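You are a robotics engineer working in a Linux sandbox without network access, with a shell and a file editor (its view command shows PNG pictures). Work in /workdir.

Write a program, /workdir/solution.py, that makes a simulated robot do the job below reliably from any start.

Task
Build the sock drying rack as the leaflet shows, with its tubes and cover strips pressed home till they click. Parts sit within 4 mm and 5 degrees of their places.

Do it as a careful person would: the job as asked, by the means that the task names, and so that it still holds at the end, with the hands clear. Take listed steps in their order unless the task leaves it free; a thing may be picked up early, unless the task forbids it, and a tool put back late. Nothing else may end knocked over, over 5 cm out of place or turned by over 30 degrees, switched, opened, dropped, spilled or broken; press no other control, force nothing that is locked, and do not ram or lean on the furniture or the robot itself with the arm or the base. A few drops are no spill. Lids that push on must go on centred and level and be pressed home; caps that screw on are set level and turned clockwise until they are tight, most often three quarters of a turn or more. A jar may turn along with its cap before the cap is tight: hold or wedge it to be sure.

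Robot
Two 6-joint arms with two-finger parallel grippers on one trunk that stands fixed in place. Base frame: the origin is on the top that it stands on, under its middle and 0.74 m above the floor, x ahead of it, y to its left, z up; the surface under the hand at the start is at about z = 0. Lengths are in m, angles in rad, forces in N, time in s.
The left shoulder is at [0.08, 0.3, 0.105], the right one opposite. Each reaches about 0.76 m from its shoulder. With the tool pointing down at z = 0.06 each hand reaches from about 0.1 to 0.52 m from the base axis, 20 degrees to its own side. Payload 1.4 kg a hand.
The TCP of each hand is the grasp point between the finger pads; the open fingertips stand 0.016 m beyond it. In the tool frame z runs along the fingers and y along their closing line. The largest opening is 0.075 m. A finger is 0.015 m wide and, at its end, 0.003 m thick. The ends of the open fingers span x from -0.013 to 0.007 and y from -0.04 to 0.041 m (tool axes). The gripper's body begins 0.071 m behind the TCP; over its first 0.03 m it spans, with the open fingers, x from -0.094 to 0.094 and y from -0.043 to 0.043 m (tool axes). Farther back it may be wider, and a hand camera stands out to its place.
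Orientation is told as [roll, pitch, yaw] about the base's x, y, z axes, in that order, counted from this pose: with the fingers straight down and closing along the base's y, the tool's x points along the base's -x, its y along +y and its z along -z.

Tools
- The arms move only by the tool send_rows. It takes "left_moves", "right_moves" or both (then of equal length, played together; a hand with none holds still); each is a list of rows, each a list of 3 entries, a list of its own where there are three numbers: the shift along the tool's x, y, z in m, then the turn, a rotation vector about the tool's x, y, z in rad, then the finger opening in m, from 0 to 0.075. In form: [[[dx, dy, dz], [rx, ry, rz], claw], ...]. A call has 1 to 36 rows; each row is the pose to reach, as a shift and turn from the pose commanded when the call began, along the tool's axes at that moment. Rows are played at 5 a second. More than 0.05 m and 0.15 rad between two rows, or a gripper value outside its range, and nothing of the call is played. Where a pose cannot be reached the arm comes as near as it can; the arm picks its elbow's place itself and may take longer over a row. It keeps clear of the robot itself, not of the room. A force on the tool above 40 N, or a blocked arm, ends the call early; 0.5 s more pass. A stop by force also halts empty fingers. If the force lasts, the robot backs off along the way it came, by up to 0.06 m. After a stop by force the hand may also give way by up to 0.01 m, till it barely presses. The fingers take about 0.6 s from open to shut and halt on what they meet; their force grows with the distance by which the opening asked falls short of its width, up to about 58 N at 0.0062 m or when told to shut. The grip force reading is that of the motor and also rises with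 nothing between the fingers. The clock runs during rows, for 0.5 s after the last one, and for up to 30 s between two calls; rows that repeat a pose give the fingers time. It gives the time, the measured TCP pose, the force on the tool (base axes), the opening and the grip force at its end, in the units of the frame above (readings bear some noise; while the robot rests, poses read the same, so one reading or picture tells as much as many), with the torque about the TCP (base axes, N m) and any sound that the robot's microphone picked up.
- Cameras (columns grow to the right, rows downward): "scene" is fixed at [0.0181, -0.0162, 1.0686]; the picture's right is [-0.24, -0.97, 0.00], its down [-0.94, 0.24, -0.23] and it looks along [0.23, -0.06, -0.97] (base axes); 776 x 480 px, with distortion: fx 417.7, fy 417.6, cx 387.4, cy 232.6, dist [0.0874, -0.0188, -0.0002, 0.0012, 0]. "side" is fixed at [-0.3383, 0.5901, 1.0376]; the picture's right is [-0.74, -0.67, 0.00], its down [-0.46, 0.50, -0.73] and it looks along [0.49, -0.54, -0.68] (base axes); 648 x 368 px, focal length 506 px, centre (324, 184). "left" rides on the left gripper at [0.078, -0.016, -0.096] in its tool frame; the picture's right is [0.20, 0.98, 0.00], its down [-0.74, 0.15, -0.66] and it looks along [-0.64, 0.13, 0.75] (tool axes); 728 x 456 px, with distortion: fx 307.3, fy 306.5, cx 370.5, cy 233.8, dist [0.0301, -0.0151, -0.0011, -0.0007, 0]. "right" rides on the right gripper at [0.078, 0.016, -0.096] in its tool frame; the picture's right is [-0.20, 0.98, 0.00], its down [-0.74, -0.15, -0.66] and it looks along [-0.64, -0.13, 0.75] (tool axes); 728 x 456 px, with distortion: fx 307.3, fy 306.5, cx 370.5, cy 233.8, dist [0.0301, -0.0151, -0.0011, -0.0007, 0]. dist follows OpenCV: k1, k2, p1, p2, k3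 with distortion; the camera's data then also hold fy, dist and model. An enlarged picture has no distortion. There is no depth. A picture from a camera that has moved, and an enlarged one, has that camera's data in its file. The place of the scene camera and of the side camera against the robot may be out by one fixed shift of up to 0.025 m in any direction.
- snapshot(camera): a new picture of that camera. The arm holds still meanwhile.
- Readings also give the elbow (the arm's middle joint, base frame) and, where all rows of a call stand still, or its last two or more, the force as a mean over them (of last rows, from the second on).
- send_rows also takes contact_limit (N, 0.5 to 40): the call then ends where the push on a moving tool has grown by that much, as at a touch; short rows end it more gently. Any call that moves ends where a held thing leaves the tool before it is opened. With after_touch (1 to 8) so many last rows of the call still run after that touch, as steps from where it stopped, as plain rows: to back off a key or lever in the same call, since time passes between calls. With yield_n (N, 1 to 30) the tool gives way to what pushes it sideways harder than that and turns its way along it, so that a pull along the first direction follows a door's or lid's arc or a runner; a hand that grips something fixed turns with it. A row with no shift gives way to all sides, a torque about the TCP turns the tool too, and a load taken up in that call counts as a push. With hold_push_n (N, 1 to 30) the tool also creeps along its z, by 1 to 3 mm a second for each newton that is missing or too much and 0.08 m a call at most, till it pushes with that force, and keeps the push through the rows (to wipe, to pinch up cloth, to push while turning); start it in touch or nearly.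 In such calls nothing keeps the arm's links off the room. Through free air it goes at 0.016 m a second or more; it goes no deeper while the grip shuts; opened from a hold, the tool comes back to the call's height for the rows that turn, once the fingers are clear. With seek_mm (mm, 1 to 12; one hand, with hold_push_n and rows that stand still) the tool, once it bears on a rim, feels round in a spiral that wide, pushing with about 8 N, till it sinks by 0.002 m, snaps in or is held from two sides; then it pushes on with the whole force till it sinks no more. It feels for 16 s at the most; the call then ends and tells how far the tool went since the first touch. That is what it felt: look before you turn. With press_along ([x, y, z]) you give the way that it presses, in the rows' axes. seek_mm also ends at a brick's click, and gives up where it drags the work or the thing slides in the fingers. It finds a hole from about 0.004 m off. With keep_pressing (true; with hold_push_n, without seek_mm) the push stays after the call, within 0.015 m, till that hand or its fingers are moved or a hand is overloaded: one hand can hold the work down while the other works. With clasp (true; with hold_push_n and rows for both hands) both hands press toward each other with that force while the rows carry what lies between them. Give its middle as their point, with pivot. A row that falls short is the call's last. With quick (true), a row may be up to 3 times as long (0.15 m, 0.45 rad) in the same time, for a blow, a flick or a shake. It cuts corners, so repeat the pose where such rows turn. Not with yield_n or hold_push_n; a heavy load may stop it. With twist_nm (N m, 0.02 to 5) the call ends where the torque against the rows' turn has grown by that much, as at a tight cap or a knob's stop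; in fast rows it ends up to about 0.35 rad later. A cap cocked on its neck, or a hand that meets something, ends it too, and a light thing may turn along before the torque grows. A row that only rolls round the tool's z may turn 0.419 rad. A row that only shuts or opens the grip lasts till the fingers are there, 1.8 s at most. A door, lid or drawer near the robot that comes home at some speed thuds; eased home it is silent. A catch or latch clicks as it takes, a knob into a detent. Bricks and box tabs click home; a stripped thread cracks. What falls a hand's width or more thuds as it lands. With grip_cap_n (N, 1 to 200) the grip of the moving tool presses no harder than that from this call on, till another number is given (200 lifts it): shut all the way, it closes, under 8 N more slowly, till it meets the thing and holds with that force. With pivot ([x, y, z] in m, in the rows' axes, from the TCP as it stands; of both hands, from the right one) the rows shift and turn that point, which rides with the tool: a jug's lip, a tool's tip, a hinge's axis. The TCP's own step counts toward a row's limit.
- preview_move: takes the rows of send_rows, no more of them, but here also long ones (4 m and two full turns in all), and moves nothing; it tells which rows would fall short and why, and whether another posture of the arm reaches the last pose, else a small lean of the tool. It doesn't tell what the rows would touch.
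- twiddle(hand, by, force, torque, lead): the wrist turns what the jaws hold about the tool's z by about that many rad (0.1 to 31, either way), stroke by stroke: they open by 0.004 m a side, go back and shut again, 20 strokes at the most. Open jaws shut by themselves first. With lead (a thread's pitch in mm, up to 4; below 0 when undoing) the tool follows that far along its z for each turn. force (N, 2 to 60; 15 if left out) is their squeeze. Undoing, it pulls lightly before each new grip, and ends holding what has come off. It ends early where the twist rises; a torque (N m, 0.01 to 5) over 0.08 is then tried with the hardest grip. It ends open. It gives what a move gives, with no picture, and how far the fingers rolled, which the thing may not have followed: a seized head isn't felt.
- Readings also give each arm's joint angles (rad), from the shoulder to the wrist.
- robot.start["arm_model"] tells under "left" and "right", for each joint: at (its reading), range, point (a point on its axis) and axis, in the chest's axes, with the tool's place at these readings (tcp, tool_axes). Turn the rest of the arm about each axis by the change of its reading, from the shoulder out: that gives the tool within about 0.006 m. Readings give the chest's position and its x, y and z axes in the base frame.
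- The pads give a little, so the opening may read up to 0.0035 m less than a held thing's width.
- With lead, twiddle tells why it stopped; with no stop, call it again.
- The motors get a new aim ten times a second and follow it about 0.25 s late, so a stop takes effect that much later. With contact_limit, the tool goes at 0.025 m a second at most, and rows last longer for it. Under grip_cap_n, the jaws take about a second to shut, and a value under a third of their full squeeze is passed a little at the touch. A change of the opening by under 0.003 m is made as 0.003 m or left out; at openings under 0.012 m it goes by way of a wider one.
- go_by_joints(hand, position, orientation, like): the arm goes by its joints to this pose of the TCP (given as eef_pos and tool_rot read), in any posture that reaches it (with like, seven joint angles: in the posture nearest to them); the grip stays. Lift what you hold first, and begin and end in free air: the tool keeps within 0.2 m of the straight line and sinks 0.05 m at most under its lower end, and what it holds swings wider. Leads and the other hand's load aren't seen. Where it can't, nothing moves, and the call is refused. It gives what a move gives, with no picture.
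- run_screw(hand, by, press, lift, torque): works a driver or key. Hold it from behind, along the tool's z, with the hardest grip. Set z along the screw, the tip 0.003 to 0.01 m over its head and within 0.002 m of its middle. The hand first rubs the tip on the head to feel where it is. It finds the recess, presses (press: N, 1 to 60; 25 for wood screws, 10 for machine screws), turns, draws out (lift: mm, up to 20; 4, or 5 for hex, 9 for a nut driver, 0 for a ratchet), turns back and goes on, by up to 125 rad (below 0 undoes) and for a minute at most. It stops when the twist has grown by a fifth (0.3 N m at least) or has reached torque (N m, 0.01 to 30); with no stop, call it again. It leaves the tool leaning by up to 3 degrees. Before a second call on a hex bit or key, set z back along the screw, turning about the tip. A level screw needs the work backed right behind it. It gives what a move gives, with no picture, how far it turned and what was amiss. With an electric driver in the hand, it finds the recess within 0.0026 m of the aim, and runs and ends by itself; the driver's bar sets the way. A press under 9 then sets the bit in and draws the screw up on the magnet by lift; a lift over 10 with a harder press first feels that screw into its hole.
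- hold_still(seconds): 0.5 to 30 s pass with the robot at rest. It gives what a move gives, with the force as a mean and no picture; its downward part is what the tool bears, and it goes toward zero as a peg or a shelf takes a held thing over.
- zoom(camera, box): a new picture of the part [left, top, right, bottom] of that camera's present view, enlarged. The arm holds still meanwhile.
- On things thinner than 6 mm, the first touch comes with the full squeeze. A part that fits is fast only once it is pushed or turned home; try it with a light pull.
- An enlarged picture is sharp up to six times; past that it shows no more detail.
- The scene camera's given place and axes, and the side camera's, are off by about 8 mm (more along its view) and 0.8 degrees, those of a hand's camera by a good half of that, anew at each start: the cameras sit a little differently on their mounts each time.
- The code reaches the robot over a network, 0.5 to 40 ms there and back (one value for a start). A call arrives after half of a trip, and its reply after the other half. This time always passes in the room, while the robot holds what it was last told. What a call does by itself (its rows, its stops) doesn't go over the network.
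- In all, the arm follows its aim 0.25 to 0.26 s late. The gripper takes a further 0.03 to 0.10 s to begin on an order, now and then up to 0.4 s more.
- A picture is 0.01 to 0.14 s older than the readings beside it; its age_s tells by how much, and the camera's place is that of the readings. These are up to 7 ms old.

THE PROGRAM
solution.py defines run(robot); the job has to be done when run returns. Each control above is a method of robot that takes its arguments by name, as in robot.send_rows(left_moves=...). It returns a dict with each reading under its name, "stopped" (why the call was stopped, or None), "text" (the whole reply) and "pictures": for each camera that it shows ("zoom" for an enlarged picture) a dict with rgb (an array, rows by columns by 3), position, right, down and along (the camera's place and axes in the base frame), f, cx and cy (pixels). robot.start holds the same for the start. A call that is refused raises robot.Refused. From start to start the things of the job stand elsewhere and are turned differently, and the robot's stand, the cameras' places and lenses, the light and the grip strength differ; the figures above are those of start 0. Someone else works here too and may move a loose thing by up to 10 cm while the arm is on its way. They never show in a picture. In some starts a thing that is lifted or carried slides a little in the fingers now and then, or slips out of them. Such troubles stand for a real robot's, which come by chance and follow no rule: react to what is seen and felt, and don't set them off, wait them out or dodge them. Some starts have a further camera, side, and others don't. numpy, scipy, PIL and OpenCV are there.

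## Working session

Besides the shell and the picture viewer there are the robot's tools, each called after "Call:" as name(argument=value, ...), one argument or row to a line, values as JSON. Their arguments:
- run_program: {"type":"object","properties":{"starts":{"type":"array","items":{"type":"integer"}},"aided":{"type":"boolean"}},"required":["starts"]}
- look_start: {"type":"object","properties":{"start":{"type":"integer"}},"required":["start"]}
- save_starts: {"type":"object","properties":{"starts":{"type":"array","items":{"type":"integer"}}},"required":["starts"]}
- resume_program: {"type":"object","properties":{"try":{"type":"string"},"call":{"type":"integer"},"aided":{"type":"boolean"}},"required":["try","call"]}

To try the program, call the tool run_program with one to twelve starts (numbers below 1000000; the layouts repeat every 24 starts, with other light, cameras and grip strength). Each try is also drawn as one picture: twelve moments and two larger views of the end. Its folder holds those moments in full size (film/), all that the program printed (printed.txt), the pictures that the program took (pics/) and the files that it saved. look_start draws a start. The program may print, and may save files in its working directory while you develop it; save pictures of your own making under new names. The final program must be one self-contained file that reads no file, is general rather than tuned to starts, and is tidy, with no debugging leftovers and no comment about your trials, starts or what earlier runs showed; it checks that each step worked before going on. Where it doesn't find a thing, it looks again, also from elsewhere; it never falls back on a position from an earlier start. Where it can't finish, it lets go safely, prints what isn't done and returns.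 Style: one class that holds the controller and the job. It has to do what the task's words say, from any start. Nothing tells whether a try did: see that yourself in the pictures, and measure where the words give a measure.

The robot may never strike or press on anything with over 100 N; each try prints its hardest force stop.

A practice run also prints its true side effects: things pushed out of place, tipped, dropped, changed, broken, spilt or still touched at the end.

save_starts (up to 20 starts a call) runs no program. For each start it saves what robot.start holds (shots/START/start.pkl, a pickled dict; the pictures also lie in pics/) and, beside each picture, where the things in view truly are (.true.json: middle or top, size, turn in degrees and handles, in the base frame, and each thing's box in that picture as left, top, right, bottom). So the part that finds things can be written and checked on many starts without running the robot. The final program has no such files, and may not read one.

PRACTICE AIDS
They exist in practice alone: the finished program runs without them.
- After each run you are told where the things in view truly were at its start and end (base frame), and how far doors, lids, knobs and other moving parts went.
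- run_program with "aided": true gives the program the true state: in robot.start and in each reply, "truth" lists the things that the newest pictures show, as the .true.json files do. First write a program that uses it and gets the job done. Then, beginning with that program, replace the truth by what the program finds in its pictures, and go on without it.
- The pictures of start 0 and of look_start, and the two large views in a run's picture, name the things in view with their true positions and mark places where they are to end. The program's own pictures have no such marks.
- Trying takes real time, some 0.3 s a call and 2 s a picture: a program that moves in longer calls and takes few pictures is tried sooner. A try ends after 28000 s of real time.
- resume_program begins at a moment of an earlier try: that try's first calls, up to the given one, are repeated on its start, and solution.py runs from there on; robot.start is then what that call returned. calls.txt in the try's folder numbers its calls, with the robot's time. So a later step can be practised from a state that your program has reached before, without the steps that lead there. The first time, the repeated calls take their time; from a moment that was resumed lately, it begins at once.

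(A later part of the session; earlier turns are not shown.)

```bash
cd /workdir && cat src/shapes.py
```

```text
# ---------------------------------------------------------------- shapes of the parts

SOCKET_X, SOCKET_Y, SOCKET_TOP, TRAY_FLOOR = 0.112, 0.076, 0.0333, 0.006
TUBE_R, TUBE_LENGTH = 0.008, 0.16
HALF_BAR, HALF_WIDTH, PEG_X, STRIP_TOP = 0.1075, 0.010, 0.0991, 0.0098
RAIL_UNDER, RAIL_NOTCH, RAIL_TOP, PEG_TOP = 0.0168, 0.0278, 0.039, 0.046
ROD_R, HALF_ROD = 0.005, 0.1312
NOTCHES = (np.arange(6) - 2.5) * 0.034
HOLDER_SLOTS = (np.arange(4) - 1.5) * 0.06
SOCKETS = list(itertools.product((-SOCKET_X, SOCKET_X), (-SOCKET_Y, SOCKET_Y)))
TEAL, YELLOW, WHITE, WOOD, DARK, GREY, STEEL, UNSEEN = range(8)


def ring(centre, axis, radius, count):
    """Points of a circle and its tangents there."""
    axis = unit(axis)
    u = unit(np.cross(axis, np.eye(3)[np.argmin(np.abs(axis))]))
    angle = np.arange(count)[:, None] * 2 * np.pi / count
    spokes = np.cos(angle) * u + np.sin(angle) * np.cross(axis, u)
    return np.asarray(centre) + radius * spokes, np.cross(axis, spokes)


def along(a, b, spacing):
    """Evenly spread points between two ends."""
    a, b = np.asarray(a, float), np.asarray(b, float)
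    count = max(1, round(np.linalg.norm(b - a) / spacing))
    return a + (np.arange(count)[:, None] + 0.5) / count * (b - a)


def edge(points, tangents, colour, radius=0.0):
    """Edge samples; with a radius they lie on the outline of a cylinder round these points."""
    rows = np.c_[points, np.broadcast_to(tangents, points.shape), np.tile([radius, colour], (len(points), 1))]
    return [("edges", rows)]


def line(a, b, colour, spacing=0.004, radius=0.0):
    return edge(along(a, b, spacing), unit(np.subtract(b, a)), colour, radius)


def circle(centre, axis, radius, colour, count=16):
    return edge(*ring(centre, axis, radius, count), colour)


def hull(corners, colour=UNSEEN):
    """A convex solid, which hides what is behind it."""
    corners = np.asarray(corners, float)
    centre = (corners.min(0) + corners.max(0)) / 2
    return [("solids", SimpleNamespace(planes=np.unique(ConvexHull(corners).equations.round(6), axis=0),
                                       centre=centre, radius=np.linalg.norm(corners - centre, axis=1).max(),
                                       colour=colour))]


def corners_of(low, high):
    return np.array(list(itertools.product(*zip(low, high))), float)


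def box(low, high, colour, spacing):
    corners = corners_of(low, high)
    return sum((line(a, b, colour, spacing) for a, b in itertools.combinations(corners, 2)
                if np.count_nonzero(a != b) == 1), hull(corners, colour))


def cylinder(a, b, radius, colour, spacing=0.004, rims=(0, 1), count=16):
    axis = np.subtract(b, a)
    pieces = hull(np.vstack([ring(end, axis, radius, 14)[0] for end in (a, b)]), colour)
    pieces += line(a, b, colour, spacing, radius) + line(a, b, colour, spacing, -radius)
    return sum((circle((a, b)[end], axis, radius, colour, count) for end in rims), pieces)


def bulk(low, high, radius=0.0):
    """A box, grown by a radius, that the arms keep clear of."""
    return [("bulk", np.r_[np.add(low, high) / 2, np.abs(np.subtract(high, low)) / 2, radius])]


def make_shape(pieces):
    def every(name):
        return [value for key, value in pieces if key == name]
    return SimpleNamespace(edges=np.vstack(every("edges") + [np.zeros((0, 8))]), solids=every("solids"),
                           bulk=np.reshape(every("bulk"), (-1, 7)))


def base_shape():
    pieces = hull(corners_of((-0.14, -0.105, 0), (0.14, 0.105, TRAY_FLOOR)))
    pieces += bulk((-0.14, -0.105, 0), (0.14, 0.105, TRAY_FLOOR))
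    for s in (-1, 1):
        for rim in (((s * 0.136, -0.1, 0), (s * 0.14, 0.1, 0.016)), ((-0.135, s * 0.101, 0), (0.135, s * 0.105, 0.016))):
            pieces += hull(corners_of(*rim)) + bulk(*rim)
    for x, y in SOCKETS:
        pieces += cylinder((x, y, TRAY_FLOOR), (x, y, SOCKET_TOP), 0.014, TEAL, 0.003, count=32)
        pieces += bulk((x - 0.01, y - 0.01, 0), (x + 0.01, y + 0.01, SOCKET_TOP - 0.004), 0.004)
    return make_shape(pieces)


def tube_shape():
    pieces = cylinder((0, 0, 0.0012), (0, 0, TUBE_LENGTH - 0.0012), TUBE_R, STEEL, 0.003, count=32)
    return make_shape(pieces + bulk((0, 0, 0.006), (0, 0, TUBE_LENGTH - 0.006), TUBE_R))


def rail_shape():
    pieces = hull(corners_of((-HALF_BAR, -HALF_WIDTH, RAIL_UNDER), (HALF_BAR, HALF_WIDTH, RAIL_NOTCH)), TEAL)
    pieces += bulk((-HALF_BAR, -HALF_WIDTH, RAIL_UNDER), (HALF_BAR, HALF_WIDTH, RAIL_TOP))
    outline, bevel, half_notch = [], 0.0018, 0.0056
    for a, b in zip(np.r_[-HALF_BAR, NOTCHES + half_notch], np.r_[NOTCHES - half_notch, HALF_BAR]):
        tooth = [(a, RAIL_NOTCH), (a, RAIL_TOP - bevel), (a + bevel, RAIL_TOP),
                 (b - bevel, RAIL_TOP), (b, RAIL_TOP - bevel), (b, RAIL_NOTCH)]
        pieces += hull([(x, y, z) for x, z in tooth for y in (-HALF_WIDTH, HALF_WIDTH)], TEAL)
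        outline += tooth
    outline[0], outline[-1] = (-HALF_BAR, RAIL_UNDER), (HALF_BAR, RAIL_UNDER)
    for (x0, z0), (x1, z1) in zip(outline, outline[1:] + outline[:1]):
        pieces += line((x0, -HALF_WIDTH, z0), (x0, HALF_WIDTH, z0), TEAL, 0.007)
        if np.hypot(x1 - x0, z1 - z0) > 2 * bevel:
            pieces += sum((line((x0, y, z0), (x1, y, z1), TEAL) for y in (-HALF_WIDTH, HALF_WIDTH)), [])
    for s in (-1, 1):
        pieces += cylinder((s * SOCKET_Y, 0, 0), (s * SOCKET_Y, 0, RAIL_UNDER), 0.0135, TEAL, count=24)
        pieces += bulk((s * SOCKET_Y - 0.012, -0.012, 0), (s * SOCKET_Y + 0.012, 0.012, RAIL_UNDER))
        pieces += cylinder((s * PEG_X, 0, RAIL_TOP), (s * PEG_X, 0, PEG_TOP), 0.0028, TEAL, rims=(1,), count=10)
        pieces += bulk((s * PEG_X, 0, RAIL_TOP), (s * PEG_X, 0, PEG_TOP - 0.002), 0.003)
    return make_shape(pieces)


def rod_shape():
    neck = HALF_ROD - 0.0064
    pieces = cylinder((-neck, 0, 0), (neck, 0, 0), ROD_R, WHITE, 0.008, rims=())
    for s in (-1, 1):
        pieces += cylinder((s * neck, 0, 0), (s * HALF_ROD, 0, 0), 0.0072, WHITE, 0.003)
    return make_shape(pieces + bulk((-neck, 0, 0), (neck, 0, 0), ROD_R))


def strip_shape():
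    ends = (-HALF_BAR, -HALF_WIDTH, 0), (HALF_BAR, HALF_WIDTH, STRIP_TOP)
    pieces = box(*ends, YELLOW, 0.003) + bulk(*ends)
    for s in (-1, 1):
        pieces += circle((s * PEG_X, 0, STRIP_TOP), UP, 0.0035, YELLOW)
    return make_shape(pieces)


def holder_shape():
    ends = (-0.115, -0.03, 0), (0.115, 0.03, 0.032)
    return make_shape(box(*ends, WOOD, 0.006) + bulk(*ends))


def rest_shape():
    pieces = bulk((-0.08, -0.1075, 0), (0.08, 0.1075, 0.008))
    return make_shape(sum((bulk((s * 0.055, -0.1075, 0), (s * 0.075, 0.1075, 0.025)) for s in (-1, 1)), pieces))


def leaflet_shape():
    """The leaflet leans back from its lower edge, which lies along x; its back is toward +y."""
    return make_shape(sum((bulk((-0.22, 0.5 * z, 0), (0.22, 0.2, z + 0.045)) for z in np.arange(0, 0.26, 0.045)), []))


def body_shape():
    """The arms' feet and the camera's pole."""
    pieces = bulk((-0.012, 0, 0), (-0.012, 0, 1.5), 0.035) + bulk((-0.012, 0, 0), (-0.012, 0, 0.02), 0.055)
    for x, y, z in ARM_FOOT.values():
        pieces += bulk((x, y, 0), (x + 0.005, y, z), 0.05) + bulk((x - 0.038, y - 0.1, 0), (x + 0.038, y + 0.1, 0.02))
    return make_shape(pieces)


def guard_shape():
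    """What the robot's own check keeps the hands away from."""
    pieces = bulk((-0.014, 0, 0), (-0.014, 0, 1.5), 0.006) + bulk((-0.033, 0, 0), (-0.033, 0, 0.032), 0.06)
    for _, y, _ in ARM_FOOT.values():
        pieces += bulk((0.036, y, 0.104), (0.036, y, 0.144), 0.044) + bulk((0.053, y, 0), (0.053, y, 0.075), 0.032)
        pieces += bulk((-0.006, y - 0.082, 0), (0.07, y + 0.082, 0.046), 0.015)
    return make_shape(pieces)


def room_shape():
    """The table and the wall behind it."""
    return make_shape(bulk((-2, -2, -1), (2, 2, -0.002)) + bulk((0.76, -2, 0), (1, 2, 2)))


def finger_shape(side):
    """A finger, in the tool's frame when the hand is shut."""
    outline = np.array([(-43.3, 0.9, -31.7), (-15.5, -0.9, -0.9), (-3.4, -0.9, 12.7), (6.5, -0.8, 13),
                        (7.5, 1.6, 12.9), (7.7, 6.3, -14.1), (8, 20.9, -50)])
    waist = [(8, 0.3, -14), (-27.3, -0.1, -14), (-26, 5, -14), outline[5]]
    root = [(9, 3, -60), (8, 21, -60), (-66, 2.5, -57), (-66, 20, -57), outline[0], outline[6]]
    heel = [(x, y, z) for y in (4, 22) for x, z in ((-48, -36), (-96, -52), (-96, -60), (-48, -60))]
    scale = np.array([1, side, 1]) * 1e-3
    pieces = sum((hull(np.array(part) * scale, DARK) for part in ([*outline[1:5], *waist], waist + root, heel)), [])
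    return make_shape(sum((line(a * scale, b * scale, DARK, 0.0025) for a, b in zip(outline, outline[1:])), pieces))


def link_shapes(eye):
    """What hides the view on each link of an arm, and on its tool with the camera at `eye`."""
    extents = {0: [((-0.04, -0.04, -0.105), (0.05, 0.04, 0.04))],
               1: [((-0.035, -0.04, 0), (0.035, 0.04, 0.3))],
               2: [((-0.095, -0.05, -0.04), (0.035, 0.05, 0.08)), ((-0.09, -0.036, 0.08), (-0.03, 0.036, 0.28))],
               3: [((-0.08, -0.036, -0.03), (0.035, 0.036, 0.11))],
               6: [((-0.096, -0.048, -0.088), (0.008, 0.048, -0.06)), ((-0.092, -0.032, -0.2), (-0.012, 0.032, -0.088)),
                   ((-0.02, eye[1] - 0.008, -0.125), (0.07, eye[1] + 0.008, -0.108)),
                   (eye + (-0.01, -0.016, -0.03), eye + (0.028, 0.016, 0.008))]}
    return {link: make_shape(sum((hull(corners_of(*ends)) for ends in boxes), [])) for link, boxes in extents.items()}


SHAPES = {"base": base_shape(), "tube": tube_shape(), "rail": rail_shape(), "rod": rod_shape(),
          "strip": strip_shape(), "holder": holder_shape(), "rest": rest_shape(), "leaflet": leaflet_shape(),
          "body": body_shape(), "guard": guard_shape(), "room": room_shape()}
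SERIALS = itertools.count()


def make_thing(kind, local, parent=None, play=None, shape=None):
    """Something rigid, placed in its parent's frame; `play` tells how far that may be wrong."""
    return SimpleNamespace(serial=next(SERIALS), kind=kind, local=local, parent=parent, play=play,
                           shape=shape or SHAPES.get(kind), seat=None, origin=None, clicks=0, failures=0)


def where(thing):
    return thing.local if thing.parent is None else where(thing.parent) @ thing.local


def put(thing, world_pose, parent, play):
    thing.local = world_pose.copy() if parent is None else inv(where(parent)) @ world_pose
    thing.parent, thing.play = parent, play


def lineage(thing):
    return [thing] + (lineage(thing.parent) if thing.parent else [])


def bounds(thing, margin=0.0):
    rows = thing.shape.bulk
    reach = rows[:, 3:6] + rows[:, 6:] + margin
    return (rows[:, :3] - reach).min(0), (rows[:, :3] + reach).max(0)


def extent(things, margin=0.0):
    """World points that enclose the things."""
    return np.vstack([apply(where(thing), corners_of(*bounds(thing, margin))) for thing in things])


def covers(thing, point):
    """Whether a point lies within a thing's outline, seen along the thing's z."""
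    return np.all(np.abs(apply(inv(where(thing)), point))[:2] < bounds(thing, 0.004)[1][:2])


def make_kit():
    """All the things of the job, not yet placed."""
    base, rest, holder = (make_thing(kind, np.eye(4)) for kind in ("base", "rest", "holder"))
    return ([base] + [make_thing(kind, np.eye(4)) for kind in ("rail", "rail", "strip", "strip")] + [rest, holder]
            + [make_thing("rod", shifted((0, y, 0.023)), rest) for y in NOTCHES]
            + [make_thing("tube", shifted((x, 0, 0.005)), holder) for x in HOLDER_SLOTS])


def make_seats(base):
    """The places of all parts on the base, in the leaflet's order."""
    rail_z = TRAY_FLOOR + TUBE_LENGTH - 0.016
    across = turned(2, np.pi / 2)
    poses = {"tube": [shifted((x, y, TRAY_FLOOR)) for x, y in SOCKETS],
             "rail": [shifted((x, 0, rail_z)) @ across for x in (-SOCKET_X, SOCKET_X)],
             "rod": [shifted((0, y, rail_z + RAIL_NOTCH + ROD_R)) for y in NOTCHES],
             "strip": [shifted((x, 0, rail_z + RAIL_TOP)) @ across for x in (-SOCKET_X, SOCKET_X)]}
    return {kind: [make_thing("seat", pose, base) for pose in poses[kind]] for kind in poses}


def make_arm(hand, start):
    """What is known of an arm: its posture, its calibration and the things that ride on it."""
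    eye = inv(read_pose(start, hand)) @ camera_pose(start["pictures"][hand])
    links = {i: make_thing("link", np.eye(4), shape=shape) for i, shape in link_shapes(eye[:3, 3]).items()}
    tool = links[6]
    arm = SimpleNamespace(hand=hand, links=links, tool=tool, camera=make_thing(hand, eye, tool, spread(3, 0.4)),
                          fingers=[make_thing("finger", np.eye(4), tool, shape=finger_shape(side)) for side in (-1, 1)],
                          grip=make_thing("grip", np.eye(4), tool, spread((2, 0.4, 2), (0.8, 2, 0.8))),
                          errors=ERROR_MEAN, bias=np.eye(4), sightings=[], load=None, held_at=None, lifted=None,
                          failures=0, opening=0.075, in_step=True, watching=False)
    read_arm(arm, start)
    arm.command = arm.q
    return arm


def read_arm(arm, reply):
    arm.q = joint_angles(inv(shifted(ARM_FOOT[arm.hand])) @ read_pose(reply, arm.hand))
    arm.gap, arm.readings = reply[arm.hand + "_finger_gap"], list(reply[arm.hand + "_joint angles"])
    frames = true_frames(arm.hand, arm.errors, arm.q)
    for i, link in arm.links.items():
        link.local = frames[i]
    arm.tool.local = frames[6] @ arm.bias
    for side, finger in zip((-1, 1), arm.fingers):
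        finger.local = shifted(side * arm.gap / 2 * EY)
```

```bash
cd /workdir && cat src/plan.py
```

```text
# ---------------------------------------------------------------- planning

def chain(*beads):
    """Spheres (x, y, z, radius); between two given ones comes the count of steps from one to the next."""
    steps = [np.linspace(a, b, count + 1)[1:] for a, count, b in zip(beads[::2], beads[1::2], beads[2::2])]
    return np.vstack([beads[0], *steps])


def bar_grasps(height, offsets):
    """Tool poses across a lying bar, and how awkward each is."""
    offset, tilt = (grid.ravel() for grid in np.meshgrid(offsets, np.radians(np.arange(-30, 46, 7.5))))
    poses = shifted(np.outer(offset, EX) + height * UP) @ turned(1, -tilt) @ TOOL_DOWN
    return poses, ((offset - 0.01) / 0.06) ** 2 + (tilt / 0.7) ** 2


def tube_grasps():
    height, tilt = (grid.ravel() for grid in np.meshgrid((0.085, 0.1, 0.12, 0.14), np.radians(np.arange(15, 70, 9))))
    poses = shifted(np.outer(height, UP)) @ turned(1, -tilt) @ TOOL_DOWN
    return poses, ((height - 0.085) / 0.06) ** 2 + ((tilt - 0.6) / 0.5) ** 2


def fingertip_poses():
    """Tool poses that put the lowest corner of the shut fingertips on a spot."""
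    tilt, roll = (np.radians(grid.ravel()) for grid in np.meshgrid(np.arange(5, 56, 5), np.arange(-135, 181, 45)))
    corners = np.outer(0.0015 + 0.004 * np.cos(roll), EX) + 0.0145 * UP
    return turned(1, -tilt) @ TOOL_DOWN @ turned(2, roll) @ shifted(-corners), (tilt / 0.6) ** 2 + (roll / 3) ** 2


def either_way(axis, turns):
    """The given turns of a part, each also with its ends swapped about that axis."""
    return np.concatenate([turns, turned(axis, np.pi) @ turns])


def handling(width, opening, depth, grasps, alike, beads, ends, leeway=(0,)):
    """How a kind of part is handled: `depth` is how far it goes into its seat, `alike` are the turns
    that leave it looking the same, and `leeway` the steps by which the hand may be askew where reach is short."""
    return SimpleNamespace(width=width, opening=opening, depth=depth, grasps=grasps[0], awkward=grasps[1],
                           alike=alike, beads=np.vstack(beads), ends=np.array(ends, float), leeway=np.array(leeway))


SPINS = np.radians(np.arange(0, 360, 12))
LEEWAY = range(-4, 5)
HANDLING = {
    "tube": handling(0.016, 0.046, 0.028, tube_grasps(), either_way(0, turned(2, SPINS)),
                     [chain((0, 0, 0.008, TUBE_R), 9, (0, 0, 0.152, TUBE_R))], [(0, 0, 0), (0, 0, 0.06)]),
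    "rail": handling(0.02, 0.042, 0.017, bar_grasps(0.033, np.linspace(-0.08, 0.08, 9)), either_way(2, [np.eye(4)]),
                     [chain((-0.1, 0, 0.029, 0.012), 12, (0.1, 0, 0.029, 0.012)),
                      chain((-SOCKET_Y, 0, 0.012, 0.014), 1, (SOCKET_Y, 0, 0.012, 0.014))],
                     [(-SOCKET_Y, 0, 0), (SOCKET_Y, 0, 0)], LEEWAY),
    "rod": handling(0.01, 0.028, 0.012, bar_grasps(0.006, (-0.085, -0.06, -0.03, 0, 0.03, 0.06, 0.085)), either_way(2, turned(0, SPINS)),
                    [chain((-0.126, 0, 0, 0.006), 18, (0.126, 0, 0, 0.006))], [(-SOCKET_X, 0, 0), (SOCKET_X, 0, 0)]),
    "strip": handling(0.02, 0.042, 0.008, bar_grasps(0.0175, np.linspace(-0.08, 0.08, 9)), either_way(2, [np.eye(4)]),
                      [chain((-0.103, y, 0.005, 0.005), 12, (0.103, y, 0.005, 0.005)) for y in (-0.005, 0.005)],
                      [(-PEG_X, 0, 0), (PEG_X, 0, 0)], LEEWAY)}
HANDLING["tube"].alike[len(SPINS):, 2, 3] = TUBE_LENGTH
HANDLING["spot"] = handling(0, 0, 0.006, fingertip_poses(), turned(2, SPINS), [(0, 0, 0.005, 0)], [(0, 0, 0)])
HOVER = 0.008  # gap under a part while it is lined up with its seat
LEAST_OUTREACH = 0.045
SLANTS = (0, 0.07, 0.14, 0.21, 0.28)
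PRESSES = (14, 22, 28, 34)  # N, tried in turn till a part clicks

LINK_BEADS = {1: chain((0, 0, 0.19, 0.038), 2, (0, 0, 0.27, 0.045)),
              2: chain((-0.03, 0, 0.02, 0.07), 1, (-0.06, 0, 0.1, 0.04), 3, (-0.06, 0, 0.245, 0.045)),
              3: chain((-0.02, 0, 0.07, 0.06))}
PALM_BEADS = np.vstack([chain((-0.05, 0, -0.18, 0.045), 2, (-0.05, 0, -0.11, 0.042))]
                       + [chain((-0.084, y, -0.076, 0.016), 3, (-0.004, y, -0.076, 0.016)) for y in (-0.032, 0, 0.032)])
FINGER_BEADS = chain((-0.002, 0, -0.05, 0.0105), 4, (0.004, 0, -0.014, 0.0035), 4, (0.005, 0, 0.013, 0.002), 1,
                     (-0.003, 0, 0.013, 0.002), 4, (-0.025, 0, -0.016, 0.003), 3, (-0.045, 0, -0.043, 0.008), 3,
                     (-0.088, 0, -0.059, 0.009))


def arm_beads(arm, q, gap, load=None):
    """Centres and radii of spheres that fill an arm in the postures q; `load` holds more, in the tool's frame."""
    fingers = [FINGER_BEADS + np.outer(gap / 2 + FINGER_BEADS[:, 3], (0, side, 0, 0)) for side in (-1, 1)]
    eye = arm.camera.local[:3, 3]
    camera = chain((0, eye[1], -0.116, 0.013), 2, (0.05, eye[1], -0.116, 0.013), 1, (*(eye + (0.009, 0, -0.011)), 0.03))
    sets = [*LINK_BEADS.items(), (6, np.vstack([PALM_BEADS, camera, *fingers]))] + ([] if load is None else [(6, load)])
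    frames = true_frames(arm.hand, arm.errors, q)
    centres = [beads[..., :3] @ frames[:, link, :3, :3].transpose(0, 2, 1) + frames[:, link, None, :3, 3]
               for link, beads in sets]
    radii = [beads.reshape(-1, *beads.shape[-2:])[0, :, 3] for _, beads in sets]
    return np.float32(np.concatenate(centres, 1)), np.float32(np.concatenate(radii))


def load_beads(kind, grasps):
    """The spheres of a held part in the tool's frame."""
    beads = HANDLING[kind].beads
    placed = np.c_[beads[:, :3], np.ones(len(beads))] @ np.swapaxes(inv(grasps), -1, -2)
    placed[..., 3] = beads[:, 3]
    return placed


def obstacles_of(things, other_arm=None):
    """The rounded boxes that an arm has to keep clear of."""
    boxes = [(where(thing) @ shifted(row[:3]), row[3:]) for thing in things for row in thing.shape.bulk]
    if other_arm:
        centres, radii = arm_beads(other_arm, other_arm.q[None], 0)
        boxes += [(shifted(centre), (0, 0, 0, r + 0.035)) for centre, r in zip(centres[0], radii) if r > 0.02]
        boxes += [(where(other_arm.tool) @ shifted((-0.04, 0, -0.04)), (0.05, 0.05, 0.05, 0.02))]
    frames, sizes = np.float32(inv([T for T, _ in boxes])), np.float32([size for _, size in boxes])
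    return SimpleNamespace(turns=frames[:, :3, :3].transpose(1, 2, 0).copy(), shifts=frames[:, :3, 3].T,
                           halves=sizes[:, :3].T, radii=sizes[:, 3])


def distance_to(obstacles, centres, radii):
    """The least distance from each row of spheres to the obstacles."""
    nearest = []
    for points in np.array_split(centres.reshape(-1, 3), 1 + centres.size // 6000):
        squares = sum(np.maximum(np.abs(points @ turn + shift) - half, 0) ** 2
                      for turn, shift, half in zip(obstacles.turns, obstacles.shifts, obstacles.halves))
        nearest.append((np.sqrt(squares) - obstacles.radii).min(1))
    return (np.concatenate(nearest).reshape(centres.shape[:2]) - radii).min(1)


def surroundings(things, other_arm):
    """The obstacles for an arm, and those of them that are no part of the robot."""
    obstacles = obstacles_of(things, other_arm)
    obstacles.outer = obstacles_of([thing for thing in things if thing.kind != "body"])
    return obstacles


def clearance(arm, q, gap, load, obstacles):
    """The least distance, in each posture, to the obstacles and from the hand to the upper arm.
    Near the shoulder the arm strays little, so a distance there counts threefold."""
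    shoulder = true_frames(arm.hand, arm.errors, q)[:, None, 1, :3]
    root = distance_to(obstacles.outer, shoulder[..., 3] + np.linspace(0.05, 0.17, 6)[:, None] * shoulder[..., 2], 0.035)
    centres, radii = arm_beads(arm, q, gap, load)
    upper, hand = slice(len(LINK_BEADS[1])), slice(sum(map(len, LINK_BEADS.values())), None)
    own = np.linalg.norm(centres[:, hand, None] - centres[:, None, upper], axis=3) - radii[hand, None] - radii[upper]
    return np.min([distance_to(obstacles, centres, radii), own.min((1, 2)), 3 * root], 0)


GUARDED = obstacles_of([make_thing("guard", np.eye(4))])


def guard_clearance(arm, q):
    """How far postures are from those that the robot refuses as too near to its own body."""
    beads = np.array([(-0.037, 0, -0.075, 0.08), (0.085, arm.camera.local[1, 3], -0.111, 0.03),
                      (-0.002, -0.039, -0.008, 0.032), (-0.002, 0.039, -0.008, 0.032)])
    frames = shifted(ARM_FOOT[arm.hand]) @ link_frames(q)
    centres = beads[:, :3] @ frames[:, 6, :3, :3].transpose(0, 2, 1) + frames[:, 6, None, :3, 3]
    upper_arm = np.linspace(frames[:, 1, :3, 3], frames[:, 2, :3, 3], 9, axis=1)
    own = np.linalg.norm(centres[:, None] - upper_arm[:, :, None], axis=3) - beads[:, 3] - 0.03
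    return np.minimum(distance_to(GUARDED, centres, beads[:, 3]), own.min((1, 2)))


def outreach(q):
    """How far the wrist stands out from the arm's upright axis; near it, the arm's yaw is ill defined."""
    wrist = link_frames(q)[..., 4, :, 3]
    return wrist[..., 0] * np.cos(q[..., 0]) + wrist[..., 1] * np.sin(q[..., 0])


def posture(arm, T):
    return motor_angles(arm.hand, arm.errors, T @ inv(arm.bias))


def easy_posture(arm, T):
    """Postures that bring the TCP to T, with the fingers swung outward as far as the wrist's limit demands."""
    T = T.copy()
    out = T[..., :3, 3] - T[..., :3, :3] @ TCP_OFFSET - ARM_FOOT[arm.hand]
    yaw = np.arctan2(out[..., 1], out[..., 0])
    for _ in range(9):
        q = posture(arm, T)
        excess = np.nan_to_num(np.maximum(q[..., 3] - Q_HIGH[3], (Q_LOW[2] - q[..., 2]) / 3) + 0.04, nan=0.15)
        if np.all(excess < 0.002):
            break
        swing = turned(2, yaw) @ turned(1, -0.8 * np.clip(excess, 0, 0.25)) @ turned(2, -yaw)
        T[..., :3, :3] = (swing @ T)[..., :3, :3]
    return q


def stations(kind, T):
    """Where the tool passes when it takes or sets down a part at T: empty, there, hovering, and clear above."""
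    depth = HANDLING[kind].depth
    between_fingers = unit(UP - T[..., :3, 1] * T[..., 2:3, 1])
    away = T @ shifted((0, 0, -0.055)) if kind == "tube" else shifted(0.045 * between_fingers) @ T
    return away, T, shifted((depth + HOVER) * UP) @ T, shifted((depth + 0.035) * UP) @ T


def press_offset(arm, q, point, force, slant=0.0):
    """By how much the motors' aim has to lead the posture q for the tool to press down at a point.
    With a slant, that share of the force goes outward, away from the arm's foot."""
    outward = turned(2, q[..., 0])[..., :3, 0]
    push = force * (slant * outward - UP)[..., None, :]
    return joint_torques(true_frames(arm.hand, arm.errors, q), point, push) * (1 / STIFFNESS + ERROR_MEAN[6:12])


def press_costs(arm, q):
    """For each slant: how hard it is to press from the postures q; inf where the robot would not take such an aim."""
    tips, costs = true_frames(arm.hand, arm.errors, q)[:, 6, :3, 3], []
    for slant in SLANTS:
        aim = q + press_offset(arm, q, tips, PRESSES[-2], slant)
        taken = (headroom(aim) > 0) & (outreach(aim) > 0.7 * LEAST_OUTREACH) & (guard_clearance(arm, aim) > 0.008)
        costs.append(np.where(taken, (np.abs(aim - q)[:, 3:].max(1) / 0.35) ** 2 + 15 * slant, np.inf))
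    return np.array(costs)


def visit_costs(arm, kind, poses, grasps, obstacles, seating):
    """How hard it is to take or seat a part at poses, given in rows with one for each grasp; inf if impossible."""
    T = (poses @ grasps).reshape(-1, 4, 4)
    costs = np.full(len(T), np.inf)
    able = np.flatnonzero(headroom(joint_angles(inv(shifted(ARM_FOOT[arm.hand])) @ T)) > -0.1)
    away, at, hover, above = stations(kind, T[able])
    q = np.array([easy_posture(arm, away), posture(arm, at), posture(arm, hover), easy_posture(arm, above)])
    room = headroom(q[1:3]).min(0)
    good = (room > 0.04) & (headroom(q).min(0) > 0.01) & (outreach(q).min(0) > LEAST_OUTREACH)
    able, q, room = able[good], q[:, good], room[good]
    if len(able):
        how, load = HANDLING[kind], load_beads(kind, grasps[able % len(grasps)])
        space = np.min([clearance(arm, q[0], how.opening, None, obstacles) - 0.006,
                        clearance(arm, q[1], how.opening, None, obstacles),
                        clearance(arm, q[3], how.width, load, obstacles) - 0.006], 0)
        stretch = 2 * ramp(q[2, :, 2], 1.0, 0.4) + ramp(np.abs(q[1, :, 4]), 0.7, 1.3) + ramp(outreach(q[1]), 0.13, 0.04)
        guard = np.min([guard_clearance(arm, postures) for postures in q], 0)
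        effort = (3 * ramp(space, 0.012, 0) ** 3 + 2 * ramp(room, 0.2, 0.04) ** 2 + 2 * stretch ** 2
                  + 16 * ramp(guard, 0.035, -0.005) ** 2)
        costs[able] = np.where((space > 0.0005) & (guard > -0.005), effort, np.inf)
        if seating and kind in ("tube", "spot"):
            costs[able] += np.minimum(press_costs(arm, q[1]).min(0), np.inf if kind == "spot" else 8)
    return costs.reshape(len(poses), -1)


def best_visits(arm, kind, pose, grasps, obstacles, seating=False):
    """For each grasp: the least cost of a visit to a part at that pose, and the turn of the part that gives it.
    Where reach is short, a bar is seated leaning over, or taken askew so that the fingers swing it round."""
    how = HANDLING[kind]
    if seating:
        askew = turned(0, np.outer(0.07 * how.leeway, np.ones(len(grasps))))
    else:
        askew = shifted(grasps[:, :3, 3]) @ turned(2, 0.17 * how.leeway)[:, None] @ shifted(-grasps[:, :3, 3])
    turns = (how.alike[:, None, None] @ askew).reshape(-1, *grasps.shape)
    steps = np.tile(np.abs(how.leeway), len(how.alike))[:, None]
    costs = visit_costs(arm, kind, pose @ turns, grasps, obstacles, seating) + 2 * (steps > 0) + 0.6 * steps ** 2
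    return costs.min(0), turns[costs.argmin(0), np.arange(len(grasps))]


LEVERS = np.array([0.4, 0.4, 0.35, 0.25, 0.2, 0.12])  # m that the hand moves per rad of each joint


def span(a, b):
    return np.linalg.norm((b - a) * LEVERS, axis=-1)


def find_route(start, goal, space_at, rng):
    """Postures from start to goal with free straight moves between them (two random trees), or None."""
    ends = np.array([start, goal])
    least = space_at(ends)
    least = np.minimum(0.7 * least, least - 0.002)

    def free(a, b):
        q = np.linspace(a, b, 2 + int(span(a, b) / 0.012))
        return np.all(space_at(q) >= np.minimum((least + 0.12 * span(ends, q[:, None])).min(1), 0.035))

    trees = [[[start]], [[goal]]]
    route = [start, goal] if free(start, goal) else None
    for attempt in range(1500):
        if route:
            return shorten(route, free, rng)
        side = attempt % 2
        aim = start + rng.uniform() * (goal - start) + rng.normal((0, -0.25, -0.25, 0, 0, 0), 0.25 + attempt / 1500)
        branch = min(trees[side], key=lambda path: span(path[-1], aim))
        step = (aim - branch[-1]) * min(1, rng.uniform(0.03, 0.25) / span(branch[-1], aim))
        node = np.clip(branch[-1] + step, Q_LOW + 0.05, Q_HIGH - 0.05)
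        if free(branch[-1], node):
            trees[side].append(branch + [node])
            other = min(trees[1 - side], key=lambda path: span(path[-1], node))
            if free(node, other[-1]):
                route = (branch + [node] + other[::-1])[::-1 if side else 1]
    return None


def shorten(route, free, rng):
    for _ in range(12):
        i, j = np.sort(rng.integers(len(route), size=2))
        if j > i + 1 and free(route[i], route[j]):
            route = route[:i + 1] + route[j:]
    return route


def paced(a, b, step=0.04):
    """Postures for the rows from a to b, easing in and out, with the tool moving by at most `step` a row."""
    if headroom(b) < -0.2:
        raise RuntimeError("a pose is out of reach")
    for count in range(1, 400):
        share = (1 - np.cos(np.linspace(0, np.pi, count + 1))) / 4 + np.linspace(0, 0.5, count + 1)
        q = a + share[:, None] * (b - a)
        tool = link_frames(q)[:, 6]
        moves = np.linalg.norm(twist(inv(tool[:-1]) @ tool[1:]).reshape(-1, 2, 3), axis=2)
        if np.all(moves < (step, 3.1 * step)) and np.abs(np.diff(q, axis=0)).max() < 4 * step:
            break
    return list(q[1:])
```

```bash
cd /workdir && cat src/dev.py lib.py brief.sh seg.sh show.py resume.sh mk.sh sub.py
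```

```text
# ======== dev only
import sys,pickle,time,traceback,os
np.set_printoptions(precision=1,suppress=True,linewidth=170)
DEV=SimpleNamespace(times={},truth=[],n=0,b=None,t=0,calls=0,t0=time.time(),out=open('log.txt','w',buffering=1))
def say(*a): print(f'[{DEV.calls} {DEV.t:.0f}s]',*a,file=DEV.out)
NAMES={'rack base':('base',.017),'notched rail':('rail',.0235),'cover strip':('strip',.005),'drying rod':('rod',0),'upright tube':('tube',.08),'tube holder':('holder',.016)}
def mid(t): return apply(where(t),[0,0,dict(NAMES.values()).get(t.kind,0)])
def versus(t):
    c=[x for x in DEV.truth if NAMES.get(x['name'],'?')[0]==t.kind]
    if not c: return f'{t.kind}@{mid(t)*1000}'
    x=min(c,key=lambda x:np.linalg.norm(x['centre']-mid(t)))
    return f"{t.kind} true {np.array(x['centre'])*1000} tilt {x['tilt']} est-true {(mid(t)-x['centre'])*1000}"
class Spy:
    def __init__(s,r): s.r=r;s.start=r.start;s.Refused=r.Refused
    def __getattr__(s,n):
        def f(**k):
            t=time.time();r=getattr(s.r,n)(**k);e=DEV.times.setdefault(n+k.get('camera',''),[0,0]);e[0]+=1;e[1]+=time.time()-t;DEV.calls+=1;DEV.t=r.get('time',DEV.t)
            if r.get('truth') and r.get('pictures'):
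                DEV.truth=r['truth']+([x for x in DEV.truth if all(x['name']!=y['name'] or np.abs(np.subtract(x['centre'],y['centre'])).max()>.003 for y in r['truth'])] if n=='zoom' else [])
            if r.get('pictures'): os.makedirs('rp',exist_ok=True);pickle.dump((n,k,[{a:b for a,b in p.items() if a!='rgb'} for p in r['pictures'].values()][0],r.get('truth')),open(f'rp/{DEV.calls}.pkl','wb'))
            extra=[l for l in r['text'].split('\n') if l and not l.startswith(('time','left_','right_','chest','taken','left joints allow','right joints allow','stops so far'))]
            if r.get('stopped'): say('STOPPED',r['stopped'])
            if extra and n not in('zoom',): say('TEXT',n,extra)
            return r
        return f
_fit=fit_edges
def fit_edges(views,things,free,occ,rounds=9):
    before=[t.local for t in free];F=_fit(views,things,free,occ,rounds);DEV.n+=1
    os.makedirs('fits',exist_ok=True);tile([draw(F,v) for v in views],min(2,len(views)),f'fits/{DEV.n:03d}.jpg')
    sup={}
    for g in F.groups: sup.setdefault((g.view.camera,),None) if 0 else None
    kinds=sorted({t.kind for t in things})
    say(f'  fit {DEV.n}',' | '.join(c.kind+': '+' '.join('%s %.2f/%d'%(k,*s) for k in kinds for s in[support(F,[t for t in things if t.kind==k],c)] if s[1]) for c in {id(v.camera):v.camera for v in views}.values()))
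    if len(free)<5: say('     ',*[f'{t.kind} {twist(inv(b)@t.local)*1000}' for t,b in zip(free,before)])
    return F
def wrap(name,after=None,before=None):
    f=getattr(RackBuilder,name)
    def g(self,*a,**k):
        if before: before(self,*a,**k)
        r=f(self,*a,**k)
        if after: after(self,r,*a,**k)
        return r
    setattr(RackBuilder,name,g)
def dpose(A,B): return np.r_[B[:3,3]-A[:3,3],twist(B@inv(A))[3:]]*1000
wrap('survey',lambda s,r:[say(versus(t)) for DEV.truth in[s.robot.start.get('truth',[])] for t in s.things] if not s.arms[0].sightings else 0)
wrap('calibrate',lambda s,r,a:say('errors',a.hand,len(a.sightings),a.errors*1000))
wrap('settle',lambda s,r,a,q,*k,**kw:say('settle',dpose(link_frames(q)[6],link_frames(a.q)[6])))
wrap('glide',lambda s,r,a,T,*k,**kw:say('glide',dpose(T,where(a.tool)),'F',r[a.hand+'_ft_force'],'gap',a.gap))
wrap('press',lambda s,r,a,T,p,f:say('press',f,dpose(T,where(a.tool)),'F',r.get(a.hand+'_mean force')))
wrap('look',lambda s,r,a,loose=(),*k,**kw:[say('   ',versus(t)) for t in [*loose,a.load] if t and t.shape])
_mis=misplacement
def misplacement(p,T):
    r=_mis(p,T);f=sys._getframe(1).f_code.co_name
    if f!='inspect' or abs(r).max()>.0015: say('misplaced',f,p.kind,r.ravel()*1000)
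    return r
_align=align
def align(v,t,m,*a,**k):
    b=m.local;r=_align(v,t,m,*a,**k);d=twist(inv(b)@m.local)*1000
    if r: say('  ALIGN',m.kind,t[0].kind,d)
    return r
wrap('insert',lambda s,r,*a:say('inserted' if r else '!! MISS'))
wrap('post_watcher',lambda s,r,a,t:say('watcher',s.other(a).watching,where(s.other(a).camera)[:3,3]*1000,s.other(a).q))
wrap('pick',before=lambda s,a,p,g:say('==== PICK',a.hand,p.kind,mid(p)*1000,'grasp',g[:3,3]*1000,np.degrees(np.arctan2(g[0,2],-g[2,2])).round()))
wrap('place',lambda s,r,a,t:say('==== PLACED' if s.part.seat else '==== LAID',s.part.kind,apply(inv(where(t)),mid(s.part))*1000),lambda s,a,t:say('==== PLACE',s.part.kind,t.local[:3,3]*1000,where(t)[:3,3]*1000))
wrap('best_turn',lambda s,r,a,p,T,g,*k:say('turn',np.degrees(Rotation.from_matrix(r[:3,:3]).as_euler('xyz')),'q',(posture(a,T@r@g)*100).round(),'guard',guard_clearance(a,posture(a,T@r@g)[None])*1000))
wrap('lose',before=lambda s,t:say('!! LOSE',t.kind,mid(t)*1000))
wrap('locate',lambda s,r,t:say('locate',t.kind,bool(r),versus(t)))
def keep(s,r):
    for t in s.of_kind(s.part.kind): t.seat and say('   ',versus(t))
    dump(s,f'st/{DEV.calls}.pkl')
wrap('inspect',keep)
wrap('recover',before=lambda s,a:a is s.arms[0] and say('!! TROUBLE',traceback.format_exc().strip().split('\n')[-1],'IN',[f.name for f in traceback.extract_tb(sys.exc_info()[2]) if f.name!='g']))
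wrap('press_with_fingertips',before=lambda s,t:say('==== PRESS'))
def dump(s,name,extra=None):
    cams=[s.scene]+[a.camera for a in s.arms];rgb=[c.view.rgb for c in cams]
    for c in cams: c.view.rgb=None
    os.makedirs(name.split('/')[0],exist_ok=True);pickle.dump({**{k:v for k,v in vars(s).items() if k not in('robot','troubles')},'extra':extra},open(name,'wb'))
    for c,x in zip(cams,rgb): c.view.rgb=x
wrap('look',before=lambda s,a,loose=(),subject=None,sliding=None:dump(s,f'lk/{DEV.calls}.pkl',(a,loose,subject,sliding)))
_run=run;RESUME=None
def run(robot):
    try:
        if RESUME:
            b=RackBuilder.__new__(RackBuilder);vars(b).update(pickle.loads(RESUME));b.robot=Spy(robot);b.troubles=RuntimeError,ValueError,robot.Refused;b.assemble()
        else: _run(Spy(robot))
    except Exception: say(traceback.format_exc());print(traceback.format_exc()[-600:])
    print('real',round(time.time()-DEV.t0),'cpu',round(time.process_time()),{k:(a,round(b)) for k,(a,b) in DEV.times.items()})
import os;os.environ['OPENBLAS_NUM_THREADS']='1'
import pickle,sys,time,json,os
PARTS=[f for f in ('kin','shapes','vision','plan','main') if os.path.exists(f'/workdir/src/{f}.py')]
for _f in PARTS: exec(compile(open(f'/workdir/src/{_f}.py').read(),f'/workdir/src/{_f}.py','exec'))
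exec(open('/workdir/src/draw.py').read())
def load(s): return pickle.load(open(f'/workdir/shots/{s}/start.pkl','rb'))
def state(run,s,call=None):
    d=f'/workdir/runs/{run:03d}_start{s}/st';calls=sorted(int(f[:-4]) for f in os.listdir(d))
    c=max(k for k in calls if call is None or k<=call);b=RackBuilder.__new__(RackBuilder);vars(b).update(pickle.load(open(f'{d}/{c}.pkl','rb')));b.call=c;return b
SERIALS=itertools.count(5000)
def lk(run,s,call):
    d=f'/workdir/runs/{run:03d}_start{s}';b=RackBuilder.__new__(RackBuilder);vars(b).update(pickle.load(open(f'{d}/lk/{call}.pkl','rb')))
    pic=dict(zip(sorted(int(f[:-4]) for f in os.listdir(d+'/rp')),sorted((f for f in os.listdir(d+'/pics') if f.endswith('png') and not f.startswith('000')),key=lambda f:int(f.split('_')[0]))))
    class R:
        n=call;Refused=KeyError;truth=[]
        def shot(r,name):
            r.n+=1;_,k,p,t=pickle.load(open(f'{d}/rp/{r.n}.pkl','rb'));r.truth=r.truth+(t or [])
            return dict(text='',pictures={name:dict(p,rgb=cv2.imread(f'{d}/pics/{pic[r.n]}')[...,::-1])})
        def snapshot(r,camera): return r.shot(camera)
        def zoom(r,camera,box): return r.shot('zoom')
    for t in b.kit: t.shape=SHAPES[t.kind]
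    b.robot=R();return b
def looks(run,s): return sorted(int(f[:-4]) for f in os.listdir(f'/workdir/runs/{run:03d}_start{s}/lk'))
#!/bin/bash
# brief.sh RUN : one line of events per start
python3 - $1 <<'P'
import sys,re,glob
for d in sorted(glob.glob(f'/workdir/runs/{int(sys.argv[1]):03d}_start*')):
    out=[];seen=set()
    for l in open(d+'/log.txt'):
        m=re.match(r'\[(\d+) \d+s\] +(.*)',l)
        if not m:
            if 'Error' in l and 'raise' not in l: out.append(l.strip()[:80])
            continue
        n,t=m[1],m[2];w=t.split()
        if t.startswith('==== PICK'): out.append(f'{n}:{w[2][0]}-{w[3]}')
        elif t.startswith('==== PLACED'): out[-1]+='.'
        elif t.startswith('==== LAID'): out.append('laid')
        elif t.startswith('==== PRESS'): out.append('P')
        elif t.startswith('!! MISS'): out.append('M')
        elif t.startswith('watcher False'): out.append('nw')
        elif t.startswith('!!'): out.append(f'<{n} '+re.sub(r'TROUBLE RuntimeError: |out of reach, approached as far as the arm can: row \d+|IN \[.*','',t[3:])[:70]+'>')
        elif t.startswith('TEXT'):
            for x in eval(t[t.index('['):]):
                k=re.sub(r'[\d.]+','',x)
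                if x=='heard: snap': out[-1]+='*'
                elif not re.search('reach|stopped',x) and (k not in seen or 'heard' in x): seen.add(k);out.append(f'<{n} {x[:110]}>')
    print(d.split('/')[-1],' '.join(out))
P
#!/bin/bash
# seg.sh RUN START FROM TO : compact log between two calls
python3 - "$@" <<'P'
import sys,re,numpy as np
r,s,a,b=map(int,sys.argv[1:5]);full=len(sys.argv)>5;base=np.zeros(3)
for l in open(f'/workdir/runs/{r:03d}_start{s}/log.txt'):
    m=re.match(r'\[(\d+) \d+s\] +(.*)',l)
    if not m: continue
    n,t=int(m[1]),m[2];e=re.search(r'est-true \[(.*)\]',t)
    if e and t.startswith('base'): base=np.array(e[1].split(),float);continue
    if not a<=n<=b: continue
    if e: t=t[:e.start()]+'err '+str((np.array(e[1].split(),float)-base).round(1))
    if not full:
        if t.startswith(('fit','settle','misplaced height')): continue
        if t.startswith('link'):
            if 'grip' not in t: continue
            t=t[t.index('grip'):]
    print(n,re.sub(r' +',' ',t).replace('[ ','[').replace('misplaced ','')[:200],end='\n' if full or not t.startswith('grip') else ' | ')
P
# show.py COLS SCALE run_start:fit ...
import sys,cv2,glob,numpy as np
exec(open('/workdir/src/draw.py').read())
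ims=[]
for a in sys.argv[3:]:
    r,s,n=a.split(':')
    for k in n.split(','): ims.append(cv2.imread(f'/workdir/runs/{int(r):03d}_start{s}/fits/{int(k):03d}.jpg'))
tile(ims,int(sys.argv[1]),sc=float(sys.argv[2]))
#!/bin/bash
# resume.sh RUN START CALL [extra] : builds a dev solution that goes on from the saved state
cd /workdir; python3 -c "
import zlib,base64
print('import zlib,base64\nRESUME=zlib.decompress(base64.b64decode(%r))'%base64.b64encode(zlib.compress(open('runs/%03d_start$2/st/$3.pkl'%$1,'rb').read())));print('DEV.calls=$3;SERIALS=itertools.count(1000)')" > exp/state.py; ./mk.sh dev exp/state.py $4
#!/bin/bash
# mk.sh [dev [extra files]] | final
cd /workdir
if [ "$1" = final ]; then cat src/{kin,shapes,vision,plan,main}.py > solution.py
else shift; cat src/{kin,shapes,vision,plan,main,draw,dev}.py "$@" > solution.py; fi
python3 -m py_compile solution.py && wc -l solution.py
def sub(f,*pairs):
    p=f'/workdir/src/{f}.py';s=open(p).read()
    for a,b in zip(pairs[::2],pairs[1::2]):
        assert s.count(a)==1,(s.count(a),a)
        s=s.replace(a,b)
    open(p,'w').write(s)
```

```bash
cd /workdir && ./brief.sh 20; sed -n 1,40p runs/020_start98/log.txt | cut -c1-200
```

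```text
020_start100 53:r-tube*. 101:r-tube*. 144:l-tube*. 190:r-tube*. 231:r-rail. 271:l-rail. 314:l-rod. 362:l-rod. 404:l-rod. 440:l-rod. 480:l-rod. 523:l-rod. 563:r-strip. P* 641:l-strip. P*
020_start102 47:r-tube*. 94:r-tube*. 144:r-tube*. 187:r-tube*. 228:r-rail. 272:r-rail. 308:l-rod nw. 340:l-rod. 382:l-rod. 427:l-rod. 467:l-rod. 508:r-rod. 544:r-rod. 588:r-strip. P* 647:r-strip. P*
020_start104 45:r-tube*. 84:r-tube*. 126:l-tube*. 175:r-tube*. 213:r-rail. 261:l-rail. 305:l-rod. 339:l-rod. 391:l-rod. 443:l-rod M M M <527 the rod does not go in >. 567:l-rod. 608:l-rod. 651:l-rod. 691:r-strip. P* 746:l-strip. P*
020_start106 48:r-tube*. 98:r-tube*. 135:r-tube*. 173:r-tube M M*. 240:r-rail. 282:r-rail. 333:r-rod. 378:r-rod. 421:r-rod. 468:r-rod. 507:r-rod. 554:r-rod. 597:r-strip. P* 654:r-strip. P*
020_start108 46:r-tube M*. 100:r-tube*. 145:r-tube*. 189:r-tube*. 232:r-rail. 272:r-rail. 311:r-rod. 355:r-rod. 399:r-rod. 443:r-rod. 487:r-rod. 539:r-rod. 582:r-strip. P* 646:r-strip. P*
020_start109 49:l-tube*. 88:l-tube*. 138:r-tube*. <180 LOSE holder [478.9  -2.1  16. ]> <201 a tube is nowhere to be seen > <228 a tube is nowhere to be seen > <253 a tube is nowhere to be seen > <280 a tube is nowhere to be seen > <307 a tube is nowhere to be seen >
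020_start115 50:r-tube*. 94:r-tube*. 134:r-tube*. 186:r-tube*. 228:r-rail. 267:r-rail. 304:r-rod. 353:l-rod. 400:l-rod. 449:r-rod. 490:r-rod. 543:r-rod. 594:r-strip. P* 659:r-strip. P*
020_start117 66:r-tube*. 120:l-tube*. 175:l-tube*. 226:l-tube*. 277:l-rail. 322:r-rail. 380:l-rod. 426:l-rod. 477:l-rod. 514:l-rod. 559:l-rod. 601:l-rod. 640:l-strip. P* 698:l-strip M M. P*
020_start118 46:r-tube*. 91:r-tube*. 135:l-tube*. 183:l-tube*. 228:l-rail. 280:r-rail. 318:l-rod. 361:l-rod. 403:l-rod. 445:l-rod. 487:l-rod M. 548:l-rod. 591:r-strip M. P* 664:l-strip M. P*
020_start96 62:r-tube*. 102:r-tube*. 149:r-tube*. 192:r-tube*. 234:r-rail. 273:r-rail. 316:r-rod. 356:l-rod. 405:l-rod. 451:l-rod. 500:r-rod. 541:r-rod. 578:r-strip. P* 637:r-strip <673  (row 2: joint 4 at its end (1 is at the shoulder); short by 0.005 m a>. P*
020_start98 <91 a tube is nowhere to be seen > <121 a tube is nowhere to be seen > <151 a tube is nowhere to be seen > <181 a tube is nowhere to be seen > <211 a tube is nowhere to be seen >
020_start99 65:r-tube*. 122:r-tube*. 175:r-tube*. 229:r-tube*. 283:r-rail. 329:r-rail. 380:r-rod. 436:r-rod. 488:r-rod. 545:l-rod. 590:l-rod. 639:l-rod nw. 686:r-strip. P* 745:r-strip. P*
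[1 4s] glide [   1.1   -0.3    2.4   -4.3 -584.    -0.6] F [-3.3, 0.7, -4.4] gap 0.0749
[2 7s] glide [  -4.9    1.    -2.6    4.7 -582.1    2.6] F [0.0, -0.3, -2.8] gap 0.0749
[8 21s]   fit 1 scene: base 0.98/223
[8 21s]       base [ 0.4  0.5 -0.  -0.   0.  10.7] scene [  0.9   4.  -11.2   5.   -1.6   5.5]
[8 21s] locate base True base true [266.  66.  17.] tilt 0 est-true [-1.4  6.  -0. ]
[9 21s]   ALIGN rail rail [ 0.   2.5  0.   0.   0.  26.2]
[9 21s]   fit 2 scene: rail 0.80/141
[9 21s]       rail [ 1.6 -1.6 -0.  -0.  -0.  -9.1]
[9 21s] locate rail True rail true [ 408. -254.   24.] tilt 0 est-true [-4.   5.6 -0.5]
[10 21s]   fit 3 scene: rail 0.85/139
[10 21s]       rail [  1.6  -0.3  -0.    0.   -0.1 -10.2]
[10 21s] locate rail True rail true [ 350. -370.   24.] tilt 0 est-true [-4.8  6.6 -0.5]
[11 21s]   fit 4 scene: strip 1.00/239
[11 21s]       strip [ 0.2  0.  -0.   0.  -0.1  5.6]
[11 21s] locate strip True strip true [ 244. -257.    5.] tilt 0 est-true [-3.9  7.2 -0. ]
[12 21s]   fit 5 scene: strip 1.00/174
[12 21s]       strip [ 0.9 -0.2 -0.  -0.   0.  14.1]
[12 21s] locate strip True strip true [  80. -153.    5.] tilt 0 est-true [-3.   8.8 -0. ]
[13 21s]   fit 6 scene: rod 0.84/610
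[13 21s] locate rest True rest@[356.5 373.5  -0. ]
[14 21s]   ALIGN holder holder [-30.  -12.5   0.    0.    0.  314.2]
[14 21s]   fit 7 scene: holder 0.04/80 tube 0.65/443
[15 21s]   ALIGN holder holder [-35.   12.5   0.    0.    0.  288. ]
[15 21s]   fit 8 scene: holder 0.00/53 tube 0.00/60
[16 21s]   ALIGN holder holder [ 15.   12.5   0.    0.    0.  261.8]
[16 21s]   fit 9 scene: holder 0.03/104 tube 0.73/408
[17 21s]   ALIGN holder holder [-35.   -7.5   0.    0.    0.  209.4]
[17 21s]   fit 10 scene: holder 0.03/73 tube 0.00/286
[18 21s]   ALIGN holder holder [  27.5    2.5    0.     0.     0.  -314.2]
[18 21s]   fit 11 scene: holder 0.04/80 tube 0.28/333
[19 21s]   ALIGN holder holder [ 35.  -12.5   0.    0.    0.  314.2]
[19 21s]   fit 12 scene: holder 0.01/92 tube 0.42/446
[19 21s] locate holder False holder@[ 742.5 -142.5   16. ]
[19 21s]   fit 13 scene: base 0.96/289 rail 0.86/825 rod 0.86/798 strip 1.00/1055
[23 45s]   ALIGN holder holder [-35.   12.5   0.    0.    0.  314.2]
[23 45s]   fit 14 scene: holder 0.00/56 tube 0.00/63
[24 45s]   ALIGN holder holder [-32.5 -12.5   0.    0.    0.  314.2]
[24 45s]   fit 15 scene: holder 0.02/84 tube 0.67/444
[25 45s]   ALIGN holder holder [ 15.   12.5   0.    0.    0.  261.8]
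[25 45s]   fit 16 scene: holder 0.03/104 tube 0.74/412
```

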